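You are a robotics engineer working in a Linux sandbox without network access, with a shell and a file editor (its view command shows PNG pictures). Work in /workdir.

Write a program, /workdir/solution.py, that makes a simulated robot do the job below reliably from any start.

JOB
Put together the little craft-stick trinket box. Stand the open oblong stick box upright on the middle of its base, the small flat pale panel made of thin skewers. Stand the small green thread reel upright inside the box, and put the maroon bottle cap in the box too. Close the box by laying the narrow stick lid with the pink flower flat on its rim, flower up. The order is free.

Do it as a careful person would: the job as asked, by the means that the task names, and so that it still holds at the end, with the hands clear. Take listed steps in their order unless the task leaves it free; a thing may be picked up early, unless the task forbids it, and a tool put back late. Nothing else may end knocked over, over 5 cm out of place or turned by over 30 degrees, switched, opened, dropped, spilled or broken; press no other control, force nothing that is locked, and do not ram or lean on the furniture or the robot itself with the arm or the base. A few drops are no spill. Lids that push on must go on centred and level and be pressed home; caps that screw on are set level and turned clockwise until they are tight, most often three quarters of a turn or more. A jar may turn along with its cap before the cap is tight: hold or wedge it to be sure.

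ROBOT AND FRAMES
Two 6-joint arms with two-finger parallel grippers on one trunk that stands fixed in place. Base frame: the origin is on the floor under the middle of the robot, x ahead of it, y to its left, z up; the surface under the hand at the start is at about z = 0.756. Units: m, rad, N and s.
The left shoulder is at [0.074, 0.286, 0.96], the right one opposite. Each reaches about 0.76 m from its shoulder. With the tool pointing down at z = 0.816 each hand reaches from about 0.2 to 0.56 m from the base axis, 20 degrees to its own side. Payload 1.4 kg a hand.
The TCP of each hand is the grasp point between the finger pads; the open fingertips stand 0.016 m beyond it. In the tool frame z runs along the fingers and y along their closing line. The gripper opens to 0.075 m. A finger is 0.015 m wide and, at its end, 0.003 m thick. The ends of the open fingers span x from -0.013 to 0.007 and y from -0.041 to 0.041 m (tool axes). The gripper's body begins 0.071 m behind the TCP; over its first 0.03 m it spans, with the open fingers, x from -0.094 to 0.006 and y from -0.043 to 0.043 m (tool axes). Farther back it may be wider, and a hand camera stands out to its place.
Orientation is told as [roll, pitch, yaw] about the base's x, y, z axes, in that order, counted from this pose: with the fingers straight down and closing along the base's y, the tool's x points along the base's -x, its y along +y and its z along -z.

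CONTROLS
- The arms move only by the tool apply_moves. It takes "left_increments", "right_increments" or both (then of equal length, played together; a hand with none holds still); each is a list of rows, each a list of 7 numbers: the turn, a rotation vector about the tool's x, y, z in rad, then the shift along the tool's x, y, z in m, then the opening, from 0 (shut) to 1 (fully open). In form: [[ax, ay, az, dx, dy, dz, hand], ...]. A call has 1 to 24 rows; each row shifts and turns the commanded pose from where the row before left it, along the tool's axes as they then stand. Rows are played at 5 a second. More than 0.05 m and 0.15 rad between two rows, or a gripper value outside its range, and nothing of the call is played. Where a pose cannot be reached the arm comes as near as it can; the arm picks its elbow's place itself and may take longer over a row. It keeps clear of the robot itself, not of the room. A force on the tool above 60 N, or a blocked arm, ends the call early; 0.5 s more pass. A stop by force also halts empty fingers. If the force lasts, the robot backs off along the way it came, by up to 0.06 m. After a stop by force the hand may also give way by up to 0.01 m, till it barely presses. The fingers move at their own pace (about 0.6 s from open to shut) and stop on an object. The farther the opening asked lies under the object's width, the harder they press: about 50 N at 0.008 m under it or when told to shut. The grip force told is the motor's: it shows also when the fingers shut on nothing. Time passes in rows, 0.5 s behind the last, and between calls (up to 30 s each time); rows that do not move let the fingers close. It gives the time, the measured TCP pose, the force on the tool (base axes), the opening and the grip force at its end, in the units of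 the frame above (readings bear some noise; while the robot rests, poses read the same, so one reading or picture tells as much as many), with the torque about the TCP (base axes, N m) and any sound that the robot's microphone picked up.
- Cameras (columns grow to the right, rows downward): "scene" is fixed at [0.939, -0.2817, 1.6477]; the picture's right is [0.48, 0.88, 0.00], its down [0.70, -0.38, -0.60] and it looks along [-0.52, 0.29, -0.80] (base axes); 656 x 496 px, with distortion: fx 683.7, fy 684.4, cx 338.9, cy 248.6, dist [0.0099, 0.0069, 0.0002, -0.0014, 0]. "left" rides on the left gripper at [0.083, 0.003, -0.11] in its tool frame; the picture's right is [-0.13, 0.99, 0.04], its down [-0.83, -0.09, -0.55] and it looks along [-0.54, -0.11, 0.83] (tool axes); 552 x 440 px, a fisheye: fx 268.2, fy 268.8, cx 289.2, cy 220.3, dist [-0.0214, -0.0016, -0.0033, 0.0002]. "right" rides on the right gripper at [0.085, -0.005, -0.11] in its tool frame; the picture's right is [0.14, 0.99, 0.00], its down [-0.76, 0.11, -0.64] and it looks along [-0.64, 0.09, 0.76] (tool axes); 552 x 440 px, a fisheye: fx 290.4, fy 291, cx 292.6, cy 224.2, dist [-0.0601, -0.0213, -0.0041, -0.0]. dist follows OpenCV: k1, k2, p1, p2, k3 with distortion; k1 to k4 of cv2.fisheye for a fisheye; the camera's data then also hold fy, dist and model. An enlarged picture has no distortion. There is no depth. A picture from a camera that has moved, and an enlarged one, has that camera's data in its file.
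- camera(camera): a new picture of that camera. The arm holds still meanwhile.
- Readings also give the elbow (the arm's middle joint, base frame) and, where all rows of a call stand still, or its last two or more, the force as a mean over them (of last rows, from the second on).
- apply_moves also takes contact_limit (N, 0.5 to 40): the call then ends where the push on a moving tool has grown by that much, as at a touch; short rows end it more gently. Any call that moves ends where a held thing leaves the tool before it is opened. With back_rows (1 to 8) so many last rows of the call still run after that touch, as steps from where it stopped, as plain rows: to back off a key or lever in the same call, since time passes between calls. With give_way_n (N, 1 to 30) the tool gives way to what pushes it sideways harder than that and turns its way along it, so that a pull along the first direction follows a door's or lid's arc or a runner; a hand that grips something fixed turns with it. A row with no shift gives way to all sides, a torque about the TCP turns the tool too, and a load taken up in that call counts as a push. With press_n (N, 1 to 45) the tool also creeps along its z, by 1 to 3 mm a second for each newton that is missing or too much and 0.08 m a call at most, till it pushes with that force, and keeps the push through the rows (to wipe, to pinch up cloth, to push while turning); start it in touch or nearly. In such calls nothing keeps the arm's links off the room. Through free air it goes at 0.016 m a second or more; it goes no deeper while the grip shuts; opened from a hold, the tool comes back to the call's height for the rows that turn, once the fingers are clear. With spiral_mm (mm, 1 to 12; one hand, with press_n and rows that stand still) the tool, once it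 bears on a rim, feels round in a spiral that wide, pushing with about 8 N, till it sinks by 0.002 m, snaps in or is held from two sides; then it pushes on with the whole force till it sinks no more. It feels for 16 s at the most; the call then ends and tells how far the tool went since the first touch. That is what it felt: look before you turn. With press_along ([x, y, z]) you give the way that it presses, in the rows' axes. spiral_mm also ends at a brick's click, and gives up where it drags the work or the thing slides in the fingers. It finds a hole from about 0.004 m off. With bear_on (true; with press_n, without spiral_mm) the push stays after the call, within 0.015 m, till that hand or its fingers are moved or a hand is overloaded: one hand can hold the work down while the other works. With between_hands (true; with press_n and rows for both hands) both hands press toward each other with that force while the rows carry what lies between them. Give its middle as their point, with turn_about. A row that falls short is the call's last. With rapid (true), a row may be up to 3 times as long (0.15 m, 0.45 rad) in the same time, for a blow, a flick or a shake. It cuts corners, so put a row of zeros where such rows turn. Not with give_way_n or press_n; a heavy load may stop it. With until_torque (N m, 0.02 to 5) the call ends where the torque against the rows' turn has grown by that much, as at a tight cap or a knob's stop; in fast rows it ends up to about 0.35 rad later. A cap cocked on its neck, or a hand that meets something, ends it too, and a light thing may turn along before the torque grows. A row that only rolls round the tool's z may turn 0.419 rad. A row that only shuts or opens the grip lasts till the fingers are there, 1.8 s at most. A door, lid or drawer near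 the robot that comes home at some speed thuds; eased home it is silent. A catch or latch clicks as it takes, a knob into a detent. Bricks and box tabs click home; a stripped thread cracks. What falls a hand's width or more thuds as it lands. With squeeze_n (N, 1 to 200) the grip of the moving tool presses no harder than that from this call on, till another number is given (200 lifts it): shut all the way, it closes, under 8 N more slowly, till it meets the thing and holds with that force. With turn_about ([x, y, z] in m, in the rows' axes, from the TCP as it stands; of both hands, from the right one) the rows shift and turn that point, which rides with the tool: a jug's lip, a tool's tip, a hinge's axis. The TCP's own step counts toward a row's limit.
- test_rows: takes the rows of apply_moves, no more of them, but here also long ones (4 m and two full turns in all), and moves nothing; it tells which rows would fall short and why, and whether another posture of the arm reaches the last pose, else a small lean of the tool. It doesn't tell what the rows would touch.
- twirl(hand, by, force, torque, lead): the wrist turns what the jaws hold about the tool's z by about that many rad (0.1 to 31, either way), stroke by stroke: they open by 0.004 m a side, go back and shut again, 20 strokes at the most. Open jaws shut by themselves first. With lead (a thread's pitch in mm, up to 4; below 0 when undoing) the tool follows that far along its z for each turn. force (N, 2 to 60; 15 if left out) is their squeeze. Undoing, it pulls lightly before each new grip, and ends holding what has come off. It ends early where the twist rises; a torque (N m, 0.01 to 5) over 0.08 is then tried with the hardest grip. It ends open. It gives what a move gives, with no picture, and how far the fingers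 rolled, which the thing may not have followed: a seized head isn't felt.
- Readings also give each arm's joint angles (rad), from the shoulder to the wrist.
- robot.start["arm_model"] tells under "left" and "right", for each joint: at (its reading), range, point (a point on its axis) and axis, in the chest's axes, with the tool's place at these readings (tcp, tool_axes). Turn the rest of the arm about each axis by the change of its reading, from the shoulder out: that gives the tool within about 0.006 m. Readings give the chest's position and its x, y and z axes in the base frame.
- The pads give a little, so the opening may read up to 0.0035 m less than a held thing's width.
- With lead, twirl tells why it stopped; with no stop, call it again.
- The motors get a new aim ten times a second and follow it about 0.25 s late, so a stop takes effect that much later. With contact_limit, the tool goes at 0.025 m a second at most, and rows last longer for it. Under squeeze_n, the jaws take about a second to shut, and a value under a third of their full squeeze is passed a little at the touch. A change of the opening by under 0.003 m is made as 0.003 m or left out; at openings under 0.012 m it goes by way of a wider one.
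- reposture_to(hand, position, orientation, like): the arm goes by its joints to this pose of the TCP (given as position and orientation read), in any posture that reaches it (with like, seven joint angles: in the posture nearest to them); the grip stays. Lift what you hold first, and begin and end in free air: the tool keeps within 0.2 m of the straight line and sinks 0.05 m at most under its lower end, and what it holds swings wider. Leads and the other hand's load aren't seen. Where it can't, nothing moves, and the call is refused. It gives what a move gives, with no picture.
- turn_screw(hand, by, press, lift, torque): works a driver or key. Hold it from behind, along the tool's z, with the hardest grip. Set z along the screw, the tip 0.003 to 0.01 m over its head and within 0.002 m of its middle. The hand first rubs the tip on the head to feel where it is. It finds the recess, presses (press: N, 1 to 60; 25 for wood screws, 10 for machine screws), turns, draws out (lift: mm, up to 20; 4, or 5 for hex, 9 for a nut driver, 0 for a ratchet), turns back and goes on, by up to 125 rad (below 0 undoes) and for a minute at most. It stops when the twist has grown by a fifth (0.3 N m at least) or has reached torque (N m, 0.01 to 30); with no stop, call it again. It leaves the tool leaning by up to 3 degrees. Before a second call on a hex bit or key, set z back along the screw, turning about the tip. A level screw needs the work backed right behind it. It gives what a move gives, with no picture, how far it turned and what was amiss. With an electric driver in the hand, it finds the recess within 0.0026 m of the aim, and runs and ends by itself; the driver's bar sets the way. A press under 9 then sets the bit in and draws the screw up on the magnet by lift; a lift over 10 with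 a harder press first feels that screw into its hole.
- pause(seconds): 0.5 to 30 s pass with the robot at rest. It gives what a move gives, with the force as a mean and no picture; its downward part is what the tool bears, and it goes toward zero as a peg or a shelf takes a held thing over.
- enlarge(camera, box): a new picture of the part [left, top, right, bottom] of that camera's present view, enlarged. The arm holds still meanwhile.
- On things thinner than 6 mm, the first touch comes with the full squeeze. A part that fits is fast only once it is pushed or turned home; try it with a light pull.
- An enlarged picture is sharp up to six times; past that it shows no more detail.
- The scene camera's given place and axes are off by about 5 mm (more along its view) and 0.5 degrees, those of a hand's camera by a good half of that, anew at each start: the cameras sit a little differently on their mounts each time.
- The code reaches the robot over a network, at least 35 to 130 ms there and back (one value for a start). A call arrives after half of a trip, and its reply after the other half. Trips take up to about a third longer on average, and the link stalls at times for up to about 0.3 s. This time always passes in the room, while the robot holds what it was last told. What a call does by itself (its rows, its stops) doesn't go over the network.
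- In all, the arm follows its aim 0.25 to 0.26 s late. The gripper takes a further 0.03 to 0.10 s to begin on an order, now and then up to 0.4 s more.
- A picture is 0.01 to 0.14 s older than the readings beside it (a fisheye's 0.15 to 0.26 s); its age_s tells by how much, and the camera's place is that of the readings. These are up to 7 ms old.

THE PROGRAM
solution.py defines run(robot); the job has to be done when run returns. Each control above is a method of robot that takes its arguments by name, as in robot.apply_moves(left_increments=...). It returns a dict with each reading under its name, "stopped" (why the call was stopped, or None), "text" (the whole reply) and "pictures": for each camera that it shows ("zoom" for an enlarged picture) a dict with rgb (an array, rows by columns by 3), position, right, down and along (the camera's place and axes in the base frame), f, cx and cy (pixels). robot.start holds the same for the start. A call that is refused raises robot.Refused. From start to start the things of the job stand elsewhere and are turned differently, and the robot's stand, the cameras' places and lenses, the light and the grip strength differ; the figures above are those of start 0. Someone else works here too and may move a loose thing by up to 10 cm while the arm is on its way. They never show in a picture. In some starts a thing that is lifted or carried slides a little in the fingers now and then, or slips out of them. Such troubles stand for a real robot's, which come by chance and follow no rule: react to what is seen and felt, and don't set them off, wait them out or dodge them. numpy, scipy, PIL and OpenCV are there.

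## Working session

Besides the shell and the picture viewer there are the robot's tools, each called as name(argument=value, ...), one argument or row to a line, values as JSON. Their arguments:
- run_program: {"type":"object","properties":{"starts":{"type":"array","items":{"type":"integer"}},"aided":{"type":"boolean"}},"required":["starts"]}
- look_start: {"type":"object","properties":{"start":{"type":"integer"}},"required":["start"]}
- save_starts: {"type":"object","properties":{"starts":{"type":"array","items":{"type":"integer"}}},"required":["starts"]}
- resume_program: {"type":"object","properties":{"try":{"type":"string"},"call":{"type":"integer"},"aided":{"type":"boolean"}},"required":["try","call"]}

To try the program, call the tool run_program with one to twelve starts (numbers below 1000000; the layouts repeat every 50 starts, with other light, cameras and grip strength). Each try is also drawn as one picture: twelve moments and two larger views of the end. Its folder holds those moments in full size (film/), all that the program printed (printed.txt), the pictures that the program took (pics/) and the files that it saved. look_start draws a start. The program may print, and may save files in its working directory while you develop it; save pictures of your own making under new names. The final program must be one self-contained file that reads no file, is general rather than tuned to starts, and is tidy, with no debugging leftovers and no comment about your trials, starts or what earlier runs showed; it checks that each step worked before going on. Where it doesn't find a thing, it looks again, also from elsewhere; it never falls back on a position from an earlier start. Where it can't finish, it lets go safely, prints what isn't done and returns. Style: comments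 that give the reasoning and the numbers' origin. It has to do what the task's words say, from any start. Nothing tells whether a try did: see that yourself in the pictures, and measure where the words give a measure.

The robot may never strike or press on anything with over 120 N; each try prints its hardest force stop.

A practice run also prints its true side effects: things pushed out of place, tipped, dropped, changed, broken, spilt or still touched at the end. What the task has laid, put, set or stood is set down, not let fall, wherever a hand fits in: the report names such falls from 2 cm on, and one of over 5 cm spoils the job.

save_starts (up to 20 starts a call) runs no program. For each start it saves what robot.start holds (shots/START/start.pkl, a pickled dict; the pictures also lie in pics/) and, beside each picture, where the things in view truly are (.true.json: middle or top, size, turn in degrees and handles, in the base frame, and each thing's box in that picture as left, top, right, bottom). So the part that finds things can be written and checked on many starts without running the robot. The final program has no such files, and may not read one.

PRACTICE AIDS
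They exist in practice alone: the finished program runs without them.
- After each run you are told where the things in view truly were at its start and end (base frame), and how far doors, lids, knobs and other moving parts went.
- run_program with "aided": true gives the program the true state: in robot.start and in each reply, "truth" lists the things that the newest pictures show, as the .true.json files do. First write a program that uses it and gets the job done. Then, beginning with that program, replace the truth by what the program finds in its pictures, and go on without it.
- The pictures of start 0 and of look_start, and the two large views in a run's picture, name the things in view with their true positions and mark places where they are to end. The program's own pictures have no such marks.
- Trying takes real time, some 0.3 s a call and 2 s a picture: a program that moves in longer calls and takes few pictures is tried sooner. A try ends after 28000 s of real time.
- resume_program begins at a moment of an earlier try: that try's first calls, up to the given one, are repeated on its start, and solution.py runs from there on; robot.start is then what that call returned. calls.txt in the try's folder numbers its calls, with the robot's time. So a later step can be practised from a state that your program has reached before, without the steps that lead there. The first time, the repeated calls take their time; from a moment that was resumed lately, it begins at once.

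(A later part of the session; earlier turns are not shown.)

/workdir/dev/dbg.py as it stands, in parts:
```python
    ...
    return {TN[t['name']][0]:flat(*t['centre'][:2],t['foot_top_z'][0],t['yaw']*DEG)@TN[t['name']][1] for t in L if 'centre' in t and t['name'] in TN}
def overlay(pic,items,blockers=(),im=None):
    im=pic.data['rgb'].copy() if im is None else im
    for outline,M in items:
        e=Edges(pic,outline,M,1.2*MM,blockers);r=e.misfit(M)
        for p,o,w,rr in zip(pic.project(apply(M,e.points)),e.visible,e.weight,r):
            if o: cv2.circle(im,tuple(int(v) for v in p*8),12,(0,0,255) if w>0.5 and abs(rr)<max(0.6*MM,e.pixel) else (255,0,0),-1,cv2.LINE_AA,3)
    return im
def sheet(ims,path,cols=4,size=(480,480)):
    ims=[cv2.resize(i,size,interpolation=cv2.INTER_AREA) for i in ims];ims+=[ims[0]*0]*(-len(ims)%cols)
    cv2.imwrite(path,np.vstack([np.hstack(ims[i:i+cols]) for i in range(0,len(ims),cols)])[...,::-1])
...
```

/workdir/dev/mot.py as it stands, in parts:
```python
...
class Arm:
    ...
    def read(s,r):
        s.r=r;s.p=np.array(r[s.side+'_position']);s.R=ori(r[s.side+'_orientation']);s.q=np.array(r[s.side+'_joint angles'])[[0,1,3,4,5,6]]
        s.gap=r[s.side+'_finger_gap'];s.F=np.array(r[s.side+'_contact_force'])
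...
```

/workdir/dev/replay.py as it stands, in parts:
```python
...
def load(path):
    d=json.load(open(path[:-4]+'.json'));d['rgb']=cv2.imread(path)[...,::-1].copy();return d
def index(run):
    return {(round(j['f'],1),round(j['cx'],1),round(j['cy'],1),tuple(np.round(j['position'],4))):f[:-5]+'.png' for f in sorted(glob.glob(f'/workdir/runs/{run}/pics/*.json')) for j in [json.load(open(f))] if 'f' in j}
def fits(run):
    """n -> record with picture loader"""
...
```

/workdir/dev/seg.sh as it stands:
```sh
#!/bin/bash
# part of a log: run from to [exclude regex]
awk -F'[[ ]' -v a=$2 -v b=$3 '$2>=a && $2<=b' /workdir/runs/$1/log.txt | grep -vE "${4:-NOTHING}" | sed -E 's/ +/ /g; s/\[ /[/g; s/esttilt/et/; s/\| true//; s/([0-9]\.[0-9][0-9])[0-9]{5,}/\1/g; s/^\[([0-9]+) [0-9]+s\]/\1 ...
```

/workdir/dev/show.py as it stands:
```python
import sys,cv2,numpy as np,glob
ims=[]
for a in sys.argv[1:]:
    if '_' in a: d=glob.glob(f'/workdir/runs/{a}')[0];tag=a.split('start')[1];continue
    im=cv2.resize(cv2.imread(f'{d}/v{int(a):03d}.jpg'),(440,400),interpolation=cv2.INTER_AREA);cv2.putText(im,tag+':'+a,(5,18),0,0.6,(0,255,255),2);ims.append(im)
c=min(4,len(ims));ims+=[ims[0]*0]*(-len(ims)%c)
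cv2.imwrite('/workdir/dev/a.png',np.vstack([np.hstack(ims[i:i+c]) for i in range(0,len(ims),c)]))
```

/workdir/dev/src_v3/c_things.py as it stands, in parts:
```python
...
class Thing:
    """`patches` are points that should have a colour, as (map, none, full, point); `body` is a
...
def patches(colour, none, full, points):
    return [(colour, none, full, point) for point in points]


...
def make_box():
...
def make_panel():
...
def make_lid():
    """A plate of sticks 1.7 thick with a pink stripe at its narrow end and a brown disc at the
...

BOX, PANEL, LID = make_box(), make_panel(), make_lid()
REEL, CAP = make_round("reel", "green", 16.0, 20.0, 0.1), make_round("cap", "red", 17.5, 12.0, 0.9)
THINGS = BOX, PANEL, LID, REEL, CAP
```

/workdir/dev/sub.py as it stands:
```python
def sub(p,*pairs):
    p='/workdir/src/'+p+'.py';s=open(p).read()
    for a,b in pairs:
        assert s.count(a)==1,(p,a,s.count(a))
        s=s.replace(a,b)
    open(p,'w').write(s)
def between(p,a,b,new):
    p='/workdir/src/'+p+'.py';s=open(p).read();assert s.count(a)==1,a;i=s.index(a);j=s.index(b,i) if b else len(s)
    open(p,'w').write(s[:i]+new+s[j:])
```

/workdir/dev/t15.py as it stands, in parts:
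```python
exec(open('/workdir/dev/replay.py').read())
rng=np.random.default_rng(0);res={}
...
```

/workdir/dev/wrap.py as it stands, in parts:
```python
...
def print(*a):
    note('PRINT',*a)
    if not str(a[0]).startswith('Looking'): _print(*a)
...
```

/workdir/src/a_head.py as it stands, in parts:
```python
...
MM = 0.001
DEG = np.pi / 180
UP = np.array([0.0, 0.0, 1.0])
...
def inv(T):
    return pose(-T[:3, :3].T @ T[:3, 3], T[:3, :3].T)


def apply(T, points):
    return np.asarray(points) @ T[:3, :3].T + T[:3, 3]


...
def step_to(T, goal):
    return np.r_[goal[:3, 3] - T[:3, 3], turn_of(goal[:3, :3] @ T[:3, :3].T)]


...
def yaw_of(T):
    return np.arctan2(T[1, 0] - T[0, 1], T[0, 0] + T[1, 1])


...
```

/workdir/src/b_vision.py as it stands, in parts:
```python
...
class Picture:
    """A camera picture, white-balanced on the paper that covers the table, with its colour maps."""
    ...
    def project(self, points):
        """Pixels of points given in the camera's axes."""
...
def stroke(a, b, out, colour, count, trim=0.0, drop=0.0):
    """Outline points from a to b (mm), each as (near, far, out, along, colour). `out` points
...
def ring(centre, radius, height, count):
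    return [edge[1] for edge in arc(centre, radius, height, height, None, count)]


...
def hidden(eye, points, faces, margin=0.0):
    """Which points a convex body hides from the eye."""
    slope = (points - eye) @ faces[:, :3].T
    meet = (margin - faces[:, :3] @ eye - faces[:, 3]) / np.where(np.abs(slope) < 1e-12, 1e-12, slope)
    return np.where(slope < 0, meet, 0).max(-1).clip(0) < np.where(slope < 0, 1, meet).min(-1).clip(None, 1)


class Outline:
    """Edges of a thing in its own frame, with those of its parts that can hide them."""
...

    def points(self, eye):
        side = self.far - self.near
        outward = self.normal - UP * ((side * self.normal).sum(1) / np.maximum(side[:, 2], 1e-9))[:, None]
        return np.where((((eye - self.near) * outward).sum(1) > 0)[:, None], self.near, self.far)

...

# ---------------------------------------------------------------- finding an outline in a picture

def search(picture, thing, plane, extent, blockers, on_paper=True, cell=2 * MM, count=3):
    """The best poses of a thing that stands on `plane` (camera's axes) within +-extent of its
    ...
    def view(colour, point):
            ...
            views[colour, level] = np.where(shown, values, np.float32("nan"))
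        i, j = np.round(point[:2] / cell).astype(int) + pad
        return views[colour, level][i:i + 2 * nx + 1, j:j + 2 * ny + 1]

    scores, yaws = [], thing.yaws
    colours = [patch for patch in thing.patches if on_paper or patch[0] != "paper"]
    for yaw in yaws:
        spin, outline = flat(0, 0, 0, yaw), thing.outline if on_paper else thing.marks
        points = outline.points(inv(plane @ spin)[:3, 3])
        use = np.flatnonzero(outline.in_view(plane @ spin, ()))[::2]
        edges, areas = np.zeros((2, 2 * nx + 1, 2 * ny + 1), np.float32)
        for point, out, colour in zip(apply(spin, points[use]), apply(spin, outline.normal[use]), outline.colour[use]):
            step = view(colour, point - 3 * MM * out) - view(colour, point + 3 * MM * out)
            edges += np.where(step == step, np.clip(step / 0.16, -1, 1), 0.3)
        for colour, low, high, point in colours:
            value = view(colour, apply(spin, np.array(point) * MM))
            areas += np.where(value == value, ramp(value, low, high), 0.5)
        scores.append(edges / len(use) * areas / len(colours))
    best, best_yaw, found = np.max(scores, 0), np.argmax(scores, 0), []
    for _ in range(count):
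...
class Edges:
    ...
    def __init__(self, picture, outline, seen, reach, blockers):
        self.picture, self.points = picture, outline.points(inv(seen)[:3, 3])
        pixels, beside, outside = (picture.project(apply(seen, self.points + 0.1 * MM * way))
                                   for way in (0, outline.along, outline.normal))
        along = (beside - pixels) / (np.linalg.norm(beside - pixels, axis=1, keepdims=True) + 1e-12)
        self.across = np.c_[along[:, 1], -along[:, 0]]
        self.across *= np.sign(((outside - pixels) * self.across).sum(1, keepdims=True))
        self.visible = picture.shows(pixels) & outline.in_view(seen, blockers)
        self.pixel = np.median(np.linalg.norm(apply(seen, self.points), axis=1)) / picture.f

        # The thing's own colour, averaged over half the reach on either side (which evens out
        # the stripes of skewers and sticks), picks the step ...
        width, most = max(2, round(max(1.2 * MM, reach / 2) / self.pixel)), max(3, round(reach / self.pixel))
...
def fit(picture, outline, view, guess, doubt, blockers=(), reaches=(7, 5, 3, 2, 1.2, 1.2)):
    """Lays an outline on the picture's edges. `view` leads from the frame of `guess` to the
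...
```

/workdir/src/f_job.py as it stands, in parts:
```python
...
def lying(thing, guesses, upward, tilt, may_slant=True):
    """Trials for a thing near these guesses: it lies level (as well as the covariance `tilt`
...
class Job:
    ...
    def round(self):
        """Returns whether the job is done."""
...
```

```bash
cd /workdir && cp -r src dev/src_v4 && dev/seg.sh 022_start0 200 260 "miss" 140 | head -50; python - <<'E'
import json,glob,collections
c=collections.Counter()
for f in sorted(glob.glob('/workdir/shots/*/pics/*scene*.true.json')):
    d=json.load(open(f))
    L=d if isinstance(d,list) else d.get('things',d)
    for t in L:
        if 'centre' in t and t['name'] in('green thread reel','maroon bottle cap','flower lid'): c[t['name'],round((t['foot_top_z'][1]-t['foot_top_z'][0])*1000/2)*2,t.get('tilt')]+=1
print(c)
E
grep -n "THINGS" src/*.py dev/*.py | head; cat dev/lib.py dev/replay.py dev/t8.py
```

```text
200 fit reel 0 1.0 [-0.1 -0.1 0. -0. -0.1 -0. ] #117
200 look reel 1.0  [405. 151. 756.] yaw 107 tilt 0 err [-1.3 -7.2 5. ] et 0.0
202 fit reel 0 1.0 [1.2 -0.4 -0.2 -0.1 -0.1 -0. ] #118
202 look reel 1.0  [405. 151. 756.] yaw 107 tilt 0 err [-0.1 -7.6 4.9] et 0.0
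204 gap 30.5 expected 31.5
206 fit reel 0 1.0 [0.8 -0.1 -0.6 0.1 -0.5 -0. ] #119
206 hold reel 30.5 0  [405. 150. 776.] yaw 107 tilt 0 err [-1.5 -7.8 5.6] et 0.8
206 seat cost 1.2 [19.5 0. 12. ] 180
208 fit reel 0 0.13 [0.1 0. 0. 0. -0. -0. ] #120
208 fit reel 0.1 0.98 [1.1 -0. 1.8 0. 1.3 -0. ] #121
208 hold reel 30.4 0.1  [369. -35. 812.] yaw 38 tilt 4 err [-3. -15.2 9. ] et 1.0
209 search box [(0.53, [-16.0, 6.0]), (0.29, [6.0, -66.0]), (0.22, [-70.0, 12.0])] #122
210 fit box 0 0.93 [-4.6 1.9 5. -1.6 -0.3 -3.8] #123
210 look box 0.61  [434.7 -60.9 756. ] yaw 109 tilt 0 err [-5.2 -18.2 9.3] et 0.0
210 bias left [-13.2 -18.9 5.3] shift [-4.6 -11.6 4. ] False
210 seat cost 0.5 [19.5 0. 9. ] 180
211 TEXT clock: 201.3 []
212 PRINT Looking again, since the left arm stopped: stopped in row 6 (left hand): the held thing left the tool; the commanded pose is now t
217 fit lid -0.1 0.78 [0. -0. -0. 0. -0. -0.] #124
217 fit lid 0 0.78 [-4.9 0.4 -7.8 0.1 -0. -0.1] #125
218 fit box -0.1 0.92 [-0. 0.1 -0. -0. -0. -0. ] #126
219 fit panel -0.1 0.93 [-0. 0. -0. 0. -0. 0.] #127
220 fit reel -0.1 0.0 [0. 0. 0. 0. 0. 0.] #128
221 fit reel 0 0.29 [2.8 -0.1 -0.9 0. 0. 0. ] #129
222 fit reel 0 0.14 [2.9 -2.4 -1.1 -0. 0. -0. ] #130
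223 fit reel 0 0.29 [2. -1.1 0. 0. -0. -0. ] #131
224 fit cap 0 0.25 [-0.3 1.4 1. -0. 0. -0. ] #132
225 fit cap 0 0.4 [6.7 -0.1 -0.6 0. 0. -0. ] #133
226 fit cap 0 0.23 [3.2 2.8 0.1 -0. -0. 0. ] #134
226 survey panel  [555.5 -18.7 756. ] yaw -68 tilt 0 err [5.7 3.6 4. ] et 0.0
226 survey box  [434.7 -60.9 756. ] yaw 109 tilt 0 err [8. 0.8 4. ] et 0.0
226 survey lid  [384.1 -241.7 756. ] yaw 89 tilt 0 err [4. 5. 4.] et 0.0
229 calibrate right [-2. -0.4 -0.3] 0.71875 #135
230 search box [(0.53, [2.0, 0.0]), (0.19, [-36.0, -14.0]), (0.19, [2.0, -108.0])] #136
231 fit box 0 0.95 [0.3 -1.7 -0.1 0.4 0.2 -0.1] #137
231 look box 0.42  [434.7 -60.9 756. ] yaw 109 tilt 0 err [-2. -0.2 1.4] et 0.0
231 bias right [-10. -1. -2.6] shift [-0.3 0.2 -0.1] False
232 search reel [(0.83, [16.0, 2.0]), (0.47, [26.0, 4.0]), (0.33, [18.0, 12.0])] #138
233 fit reel 0 0.18 [-0.3 -1.7 -0.1 -0. -0. 0. ] #139
234 fit reel 0 0.19 [4.4 0.1 -0. 0. 0. 0. ] #140
235 fit reel 0 0.3 [3.2 1.6 -0.1 -0. 0. 0. ] #141
236 fit reel 0 0.12 [-1.3 3.8 -0.1 -0. -0. 0. ] #142
236 fit reel 0.15 0.17 [-0.8 -1.6 -3.3 -0.1 -0.3 -0. ] #143
236 fit reel 0.15 0.17 [0.8 -7.1 -1.9 -0.2 0.5 -0. ] #144
236 fit reel 0.15 0.26 [5.4 -1.9 -1.9 0.1 0.5 0. ] #145
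236 fit reel 0.15 0.17 [-2.3 3. -3.2 -0.1 0.1 0. ] #146
237 search cap [(0.39, [-14.0, -2.0]), (0.27, [-8.0, 10.0]), (0.26, [24.0, -24.0])] #147
238 fit cap 0 0.21 [-1.1 0.5 0. -0. -0. -0. ] #148
239 fit cap 0 0.21 [-0.5 -2.1 0. 0. -0. -0. ] #149
240 fit cap 0 0.19 [0.5 0.5 0. -0. 0. -0. ] #150
Counter({('green thread reel', 20, 0): 50, ('maroon bottle cap', 12, 0): 50, ('flower lid', 26, 0): 40, ('flower lid', 28, 0): 10})
src/c_things.py:102:THINGS = BOX, PANEL, LID, REEL, CAP
dev/t15.py:9:        th={t.name:t for t in THINGS}[r['trial'][0]]
dev/t2.py:6:    for th in THINGS:
dev/t8.py:7:    for th in THINGS:
import glob,pickle,json,time,sys,os
for _f in sorted(glob.glob('/workdir/src/[a-y]_*.py')): exec(compile(open(_f).read(),_f,'exec'))
exec(open('/workdir/dev/dbg.py').read())
exec(open('/workdir/dev/lib.py').read())
def load(path):
    d=json.load(open(path[:-4]+'.json'));d['rgb']=cv2.imread(path)[...,::-1].copy();return d
def index(run):
    return {(round(j['f'],1),round(j['cx'],1),round(j['cy'],1),tuple(np.round(j['position'],4))):f[:-5]+'.png' for f in sorted(glob.glob(f'/workdir/runs/{run}/pics/*.json')) for j in [json.load(open(f))] if 'f' in j}
def fits(run):
    """n -> record with picture loader"""
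    F=pickle.load(open(f'/workdir/runs/{run}/fits.pkl','rb'));files=sorted(glob.glob(f'/workdir/runs/{run}/pics/*_zoom.json'),key=lambda f:int(os.path.basename(f).split('_')[0]))
    calls=sorted({r['data']['call'] for r in F.values()});J=[json.load(open(f)) for f in files];k=0;m={}
    for c in calls:
        d=next(r['data'] for r in F.values() if r['data']['call']==c)
        while abs(J[k]['cx']-d['cx'])>.2 or abs(J[k]['cy']-d['cy'])>.2 or np.abs(np.subtract(J[k]['position'],d['position'])).max()>2e-4: k+=1
        m[c]=files[k][:-5]+'.png';k+=1
    for r in F.values(): r['path']=m[r['data']['call']]
    return F
class FakeScene:
    def __init__(s,run,n):
        fs=sorted(glob.glob(f'/workdir/runs/{run}/pics/*.png'),key=lambda f:int(os.path.basename(f).split('_')[0]))
        i=fs.index(f'/workdir/runs/{run}/pics/{n:03d}_scene.png');s.w=Picture(load(fs[i]));s.z=[]
        for f in fs[i+1:]:
            d=load(f)
            if 'zoom' not in f or np.linalg.norm(d['position']-s.w.pose[:3,3])>.01: break
            s.z.append(Picture(d))
    def whole(s): return s.w
    def close_up(s,points,margin):
        return min(s.z,key=lambda p:-p.shows(p.project(points),10).mean()*1000+np.linalg.norm(p.project(points).mean(0)-p.size/2))
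exec(open('/workdir/dev/lib.py').read())
from multiprocessing import Pool
def one(s):
    class R: start=pickle.load(open(f'shots/{s}/start.pkl','rb'))
    pic=Picture(R.start['pictures']['scene']);places={}
    T=truths(json.load(open(f'shots/{s}/pics/000_scene.true.json'))['things'])
    for th in THINGS:
        plane=flat(*T[th.name][:2,3],0.76);places[th]=plane@search(pic,th,inv(pic.pose)@plane,(0.03,0.03),())[0][1]
    arms=[Arm(R,'left'),Arm(R,'right')];t0=time.process_time();g=Ground(pic,places);done=set();out=f'{s:2d}'
    for a in arms: a.offsets=np.random.default_rng(s+len(a.side)).normal(size=8)*np.array([2.5,2,2,.5,.4,.4,.4,.4])*DEG*float(os.environ.get('OFF',0))
    known=np.vstack([apply(p,t.corners)[:,:2] for t,p in places.items()])
    for it in range(9):
        g.cache={};P=Planner(arms,g,g.places,known,[]);miss=[t for t in (CAP,REEL) if t not in done]
        m=P.move_to_fill(miss) if miss else P.move(BOX) if not stands_on(g.places[BOX],g.places[PANEL]) else P.move(LID)
        total,th,arm,gr,src,goal=m;lean=(np.pi-tilt_of(gr.hand))/DEG
        base=g.places[goal.base] if goal.base else np.eye(4);gap=gr.width+RELEASE[th]
        c=g.stances(arm,base@goal.poses@gr.hand,gap,(th,goal.base))+goal.costs_with(gr.hand[None],gap)[:,0]
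        seat=goal.poses[c.argmin()];dst=base@seat;c0=g.stances(arm,(src@gr.hand)[None],gr.gap,(th,))[0]
        out+=f'|{th.name}>{goal.base.name[0] if goal.base else "s"} {arm.side[0].upper()}{lean:.0f}{"o" if gr.gap>0.07 else "f" if gr.gap==0.056 else ""} {c0:.1f}+{c.min():.1f}'+(f'^{seat[2,3]/MM-9:.0f}' if goal.inside and seat[2,3]>0.01 else '')
        if total>=NEVER: out+=' IMPOSSIBLE';break
        if goal.base is BOX: done.add(th);del g.places[th]
        else: g.places[th]=dst
        if LID in done: break
    return out+f' {time.process_time()-t0:.0f}s'
with Pool(os.cpu_count()) as p: print('\n'.join(p.map(one,map(int,sys.argv[1:]),1)))
```

```bash
cd /workdir && python dev/show.py 022_start0 129 138 139 148 && cat dev/exp8.py | head -40
```

```text
def run(robot):
    def mv(dz,gap,n=2,**k):
        r=robot.apply_moves(left_increments=[[0,0,0,0.5*dz/n,0,0.866*dz/n,gap/75]]*n,**k);return f"{r['left_finger_gap']*1e3:.1f}/{r['left_finger_force']:.0f}"+('S' if r['stopped'] else '')
    def tr():
        p=robot.camera(camera='left');return [(t['centre'],t['yaw'],t['tilt']) for t in p['truth'] if 'cap' in t['name']]
    for deeper,g in ((0,1.0),(0,0.4),(0.003,1.0),(0,0.4),(0,0)):
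        if deeper: mv(deeper,16)
        print(deeper,g,mv(0,g),mv(0,g),mv(-0.018,g,3),mv(0,g,10),tr())
        mv(0.018,g,3);mv(0,16)
```

View /workdir/dev/a.png

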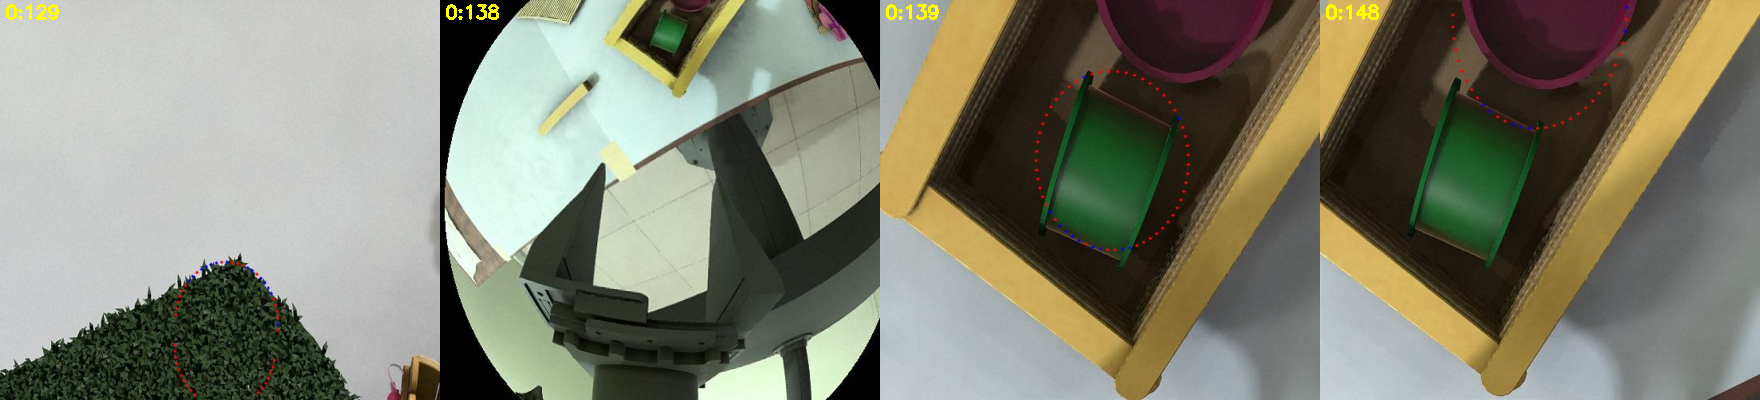

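```bash
cd /workdir && cat > /tmp/e1.py <<'E'
exec(open('/workdir/dev/sub.py').read())
between('b_vision','    def points(self, eye):','# ---------------------------------------------------------------- finding an outline','''    def seen_from(self, eye):
        """The outline's points, each with its outward direction and its direction along the edge."""
        side = self.far - self.near
        outward = self.normal - UP * ((side * self.normal).sum(1) / np.maximum(side[:, 2], 1e-9))[:, None]
        return np.where((((eye - self.near) * outward).sum(1) > 0)[:, None], self.near, self.far), self.normal, self.along

    def in_view(self, seen, blockers, margin=2 * MM):
        """Which edge points nothing hides; `seen` and the blockers' poses are in the camera's axes."""
        eye = inv(seen)[:3, 3]
        points = self.seen_from(eye)[0]
        clear = np.ones(len(points), bool)
        for faces in self.parts:
            clear &= ~hidden(eye, points, faces)
        for place, faces in blockers:
            clear &= ~hidden(inv(place)[:3, 3], apply(inv(place) @ seen, points), faces, margin)
        return clear


class LyingSpool(Outline):
    """The outline of a spool that lies along x is made anew for each eye: of each flange the
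    half that stands against the background, and the two lines where the view grazes the thread."""

    def __init__(self, flange, thread, length, colour):
        self.shape = flange, thread, length / 2, colour
        super().__init__(self.edges(UP))

    def edges(self, eye):
        flange, thread, half, colour = self.shape
        x, y, z = eye / MM - UP * flange
        graze, edges = np.arccos(thread / max(np.hypot(y, z), flange)), []
        for end in (-1, 1):
            rim = np.linspace(graze, 2 * np.pi - graze, 20) if end * x > half else np.linspace(-graze, graze, 20)
            out, *spokes = ((0, np.sin(a), np.cos(a)) for a in np.arctan2(y, z) + np.r_[end * graze, rim[1:-1]])
            middle = UP * flange + thread * np.array(out)
            edges += stroke(middle - (half, 0, 0), middle + (half, 0, 0), out, colour, 8, 3.5)
            for spoke in np.array(spokes):
                point = (end * half, 0, flange) + flange * spoke
                edges.append((point, point, ((end, 0, 0) + spoke) / np.sqrt(2), np.cross(spoke, (1, 0, 0)), colour))
        return edges

    def seen_from(self, eye):
        return Outline(self.edges(eye)).seen_from(eye)


''')
sub('b_vision',
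("        points = outline.points(inv(plane @ spin)[:3, 3])\n","        points, normals, _ = outline.seen_from(inv(plane @ spin)[:3, 3])\n"),
("apply(spin, outline.normal[use])","apply(spin, normals[use])"),
("""        self.picture, self.points = picture, outline.points(inv(seen)[:3, 3])
        pixels, beside, outside = (picture.project(apply(seen, self.points + 0.1 * MM * way))
                                   for way in (0, outline.along, outline.normal))
""","""        self.picture, (self.points, *ways) = picture, outline.seen_from(inv(seen)[:3, 3])
        pixels, outside, beside = (picture.project(apply(seen, self.points + 0.1 * MM * way)) for way in (0, *ways))
"""))
sub('c_things',
('''BOX, PANEL, LID = make_box(), make_panel(), make_lid()
''','''def make_fallen_reel():
    colours = (patches("green", 0.2, 0.4, [(x, y, 16) for x in (-6, 0, 6) for y in (-10, -4, 4, 10)])
               + patches("paper", 0, 1, ring((0, 0), 30, 16, 12)))
    body = [(x, y, z) for x in (-10, 10) for y, z, _ in ring((0, 16), 16, 0, 12)]
    return Thing("fallen reel", LyingSpool(16.0, 14.2, 20.0, "green"), colours, [body], np.pi)


BOX, PANEL, LID, FALLEN_REEL = make_box(), make_panel(), make_lid(), make_fallen_reel()
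'''),
("THINGS = BOX, PANEL, LID, REEL, CAP\n",'''

def forms(thing):
    """The ways in which a thing may lie."""
    return (REEL, FALLEN_REEL) if thing is REEL else (thing,)
'''))
E
python /tmp/e1.py && echo "THINGS = BOX, PANEL, LID, REEL, CAP" >> dev/dbg.py && cat > dev/t16.py <<'E'
exec(open('/workdir/dev/replay.py').read())
F=fits('022_start0')
ims=[]
for n,r in F.items():
    if r['trial'][0]=='reel' and n>135 and F.get(n-1) is None:
        pic=Picture(load(r['path']));_,view,guess,doubt,place=r['trial']
        w=sorted(glob.glob('/workdir/runs/022_start0/pics/*.png'),key=lambda f:int(os.path.basename(f).split('_')[0]));whole=Picture(load(w[w.index(r['path'])-1]))
        t=time.time();spots=search(whole,FALLEN_REEL,view@guess,(0.03,0.03),r['blockers'],False);print(n,time.time()-t,[(round(float(s),2),round(yaw_of(g)/DEG)) for s,g in spots])
        for s,g in spots[:2]:
            tr=lying(FALLEN_REEL,[guess@g],MM,doubt[3:5,3:5])[0]
            p,_,sh=fit(pic,FALLEN_REEL.outline,view,tr.place,tr.doubt,r['blockers']);print('  ',sh,step_to(tr.place,p)/np.repeat([MM,DEG],3))
            if len(ims)<4: ims.append(overlay(pic,[(FALLEN_REEL.outline,view@p)],r['blockers']))
        if n>220: break
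sheet(ims,'/workdir/dev/a.png')
E
python dev/t16.py
```

```text
139 0.13944268226623535 [(0.95, 96), (0.41, 96), (0.39, 88)]
   0.8076923076923077 [ 0.4  2.  -0.1 -0.   0.1  5.8]
   0.4117647058823529 [-1.3  1.7 -0.   0.1 -0.2  3.1]
160 0.19780969619750977 [(0.59, 24), (0.36, 112), (0.34, 56)]
   0.36363636363636365 [ -2.2  -1.5  -0.    0.   -0.  -11.6]
   0.7037037037037037 [ 3.6  1.   0.1 -0.1  0.1 -9.6]
173 0.2117176055908203 [(0.94, 96), (0.49, 96), (0.34, 168)]
   0.8076923076923077 [ 1.1  0.4 -0.2 -0.   0.1  5.7]
   0.40384615384615385 [-1.5  2.5 -0.   0.  -0.1  2.5]
182 0.16016769409179688 [(0.96, 32), (0.41, 160), (0.36, 8)]
   0.6730769230769231 [-3.5  1.6  0.6 -0.4  0.7 -4.7]
   0.15384615384615385 [-0.2 -1.1  0.   0.  -0.   0.8]
191 0.16190838813781738 [(0.22, 128), (0.21, 40), (0.2, 136)]
   0.0 [0. 0. 0. 0. 0. 0.]
   0.0 [0. 0. 0. 0. 0. 0.]
200 0.16252350807189941 [(0.24, 0), (0.23, 0), (0.2, 16)]
   0.15384615384615385 [ 0.2  0.8 -0.   0.   0.  -0.7]
   0.15384615384615385 [-0.5  0.9 -0.   0.   0.  -1.2]
209 0.15741205215454102 [(0.52, 168), (0.42, 152), (0.4, 80)]
   0.2692307692307692 [ 1.6  4.  -0.1  0.   0.  -1. ]
   0.34 [ 2.   2.7 -0.1 -0.  -0.1  3.1]
218 0.1619551181793213 [(0.19, 32), (0.17, 96), (0.16, 8)]
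   0.3793103448275862 [-6.2  4.7 -0.   0.  -0.1 -5. ]
   0.058823529411764705 [ 3.7  3.9  0.  -0.   0.   0.7]
227 0.16047215461730957 [(0.15, 0), (0.15, 120), (0.15, 0)]
   0.0 [0. 0. 0. 0. 0. 0.]
   0.0 [0. 0. 0. 0. 0. 0.]
```

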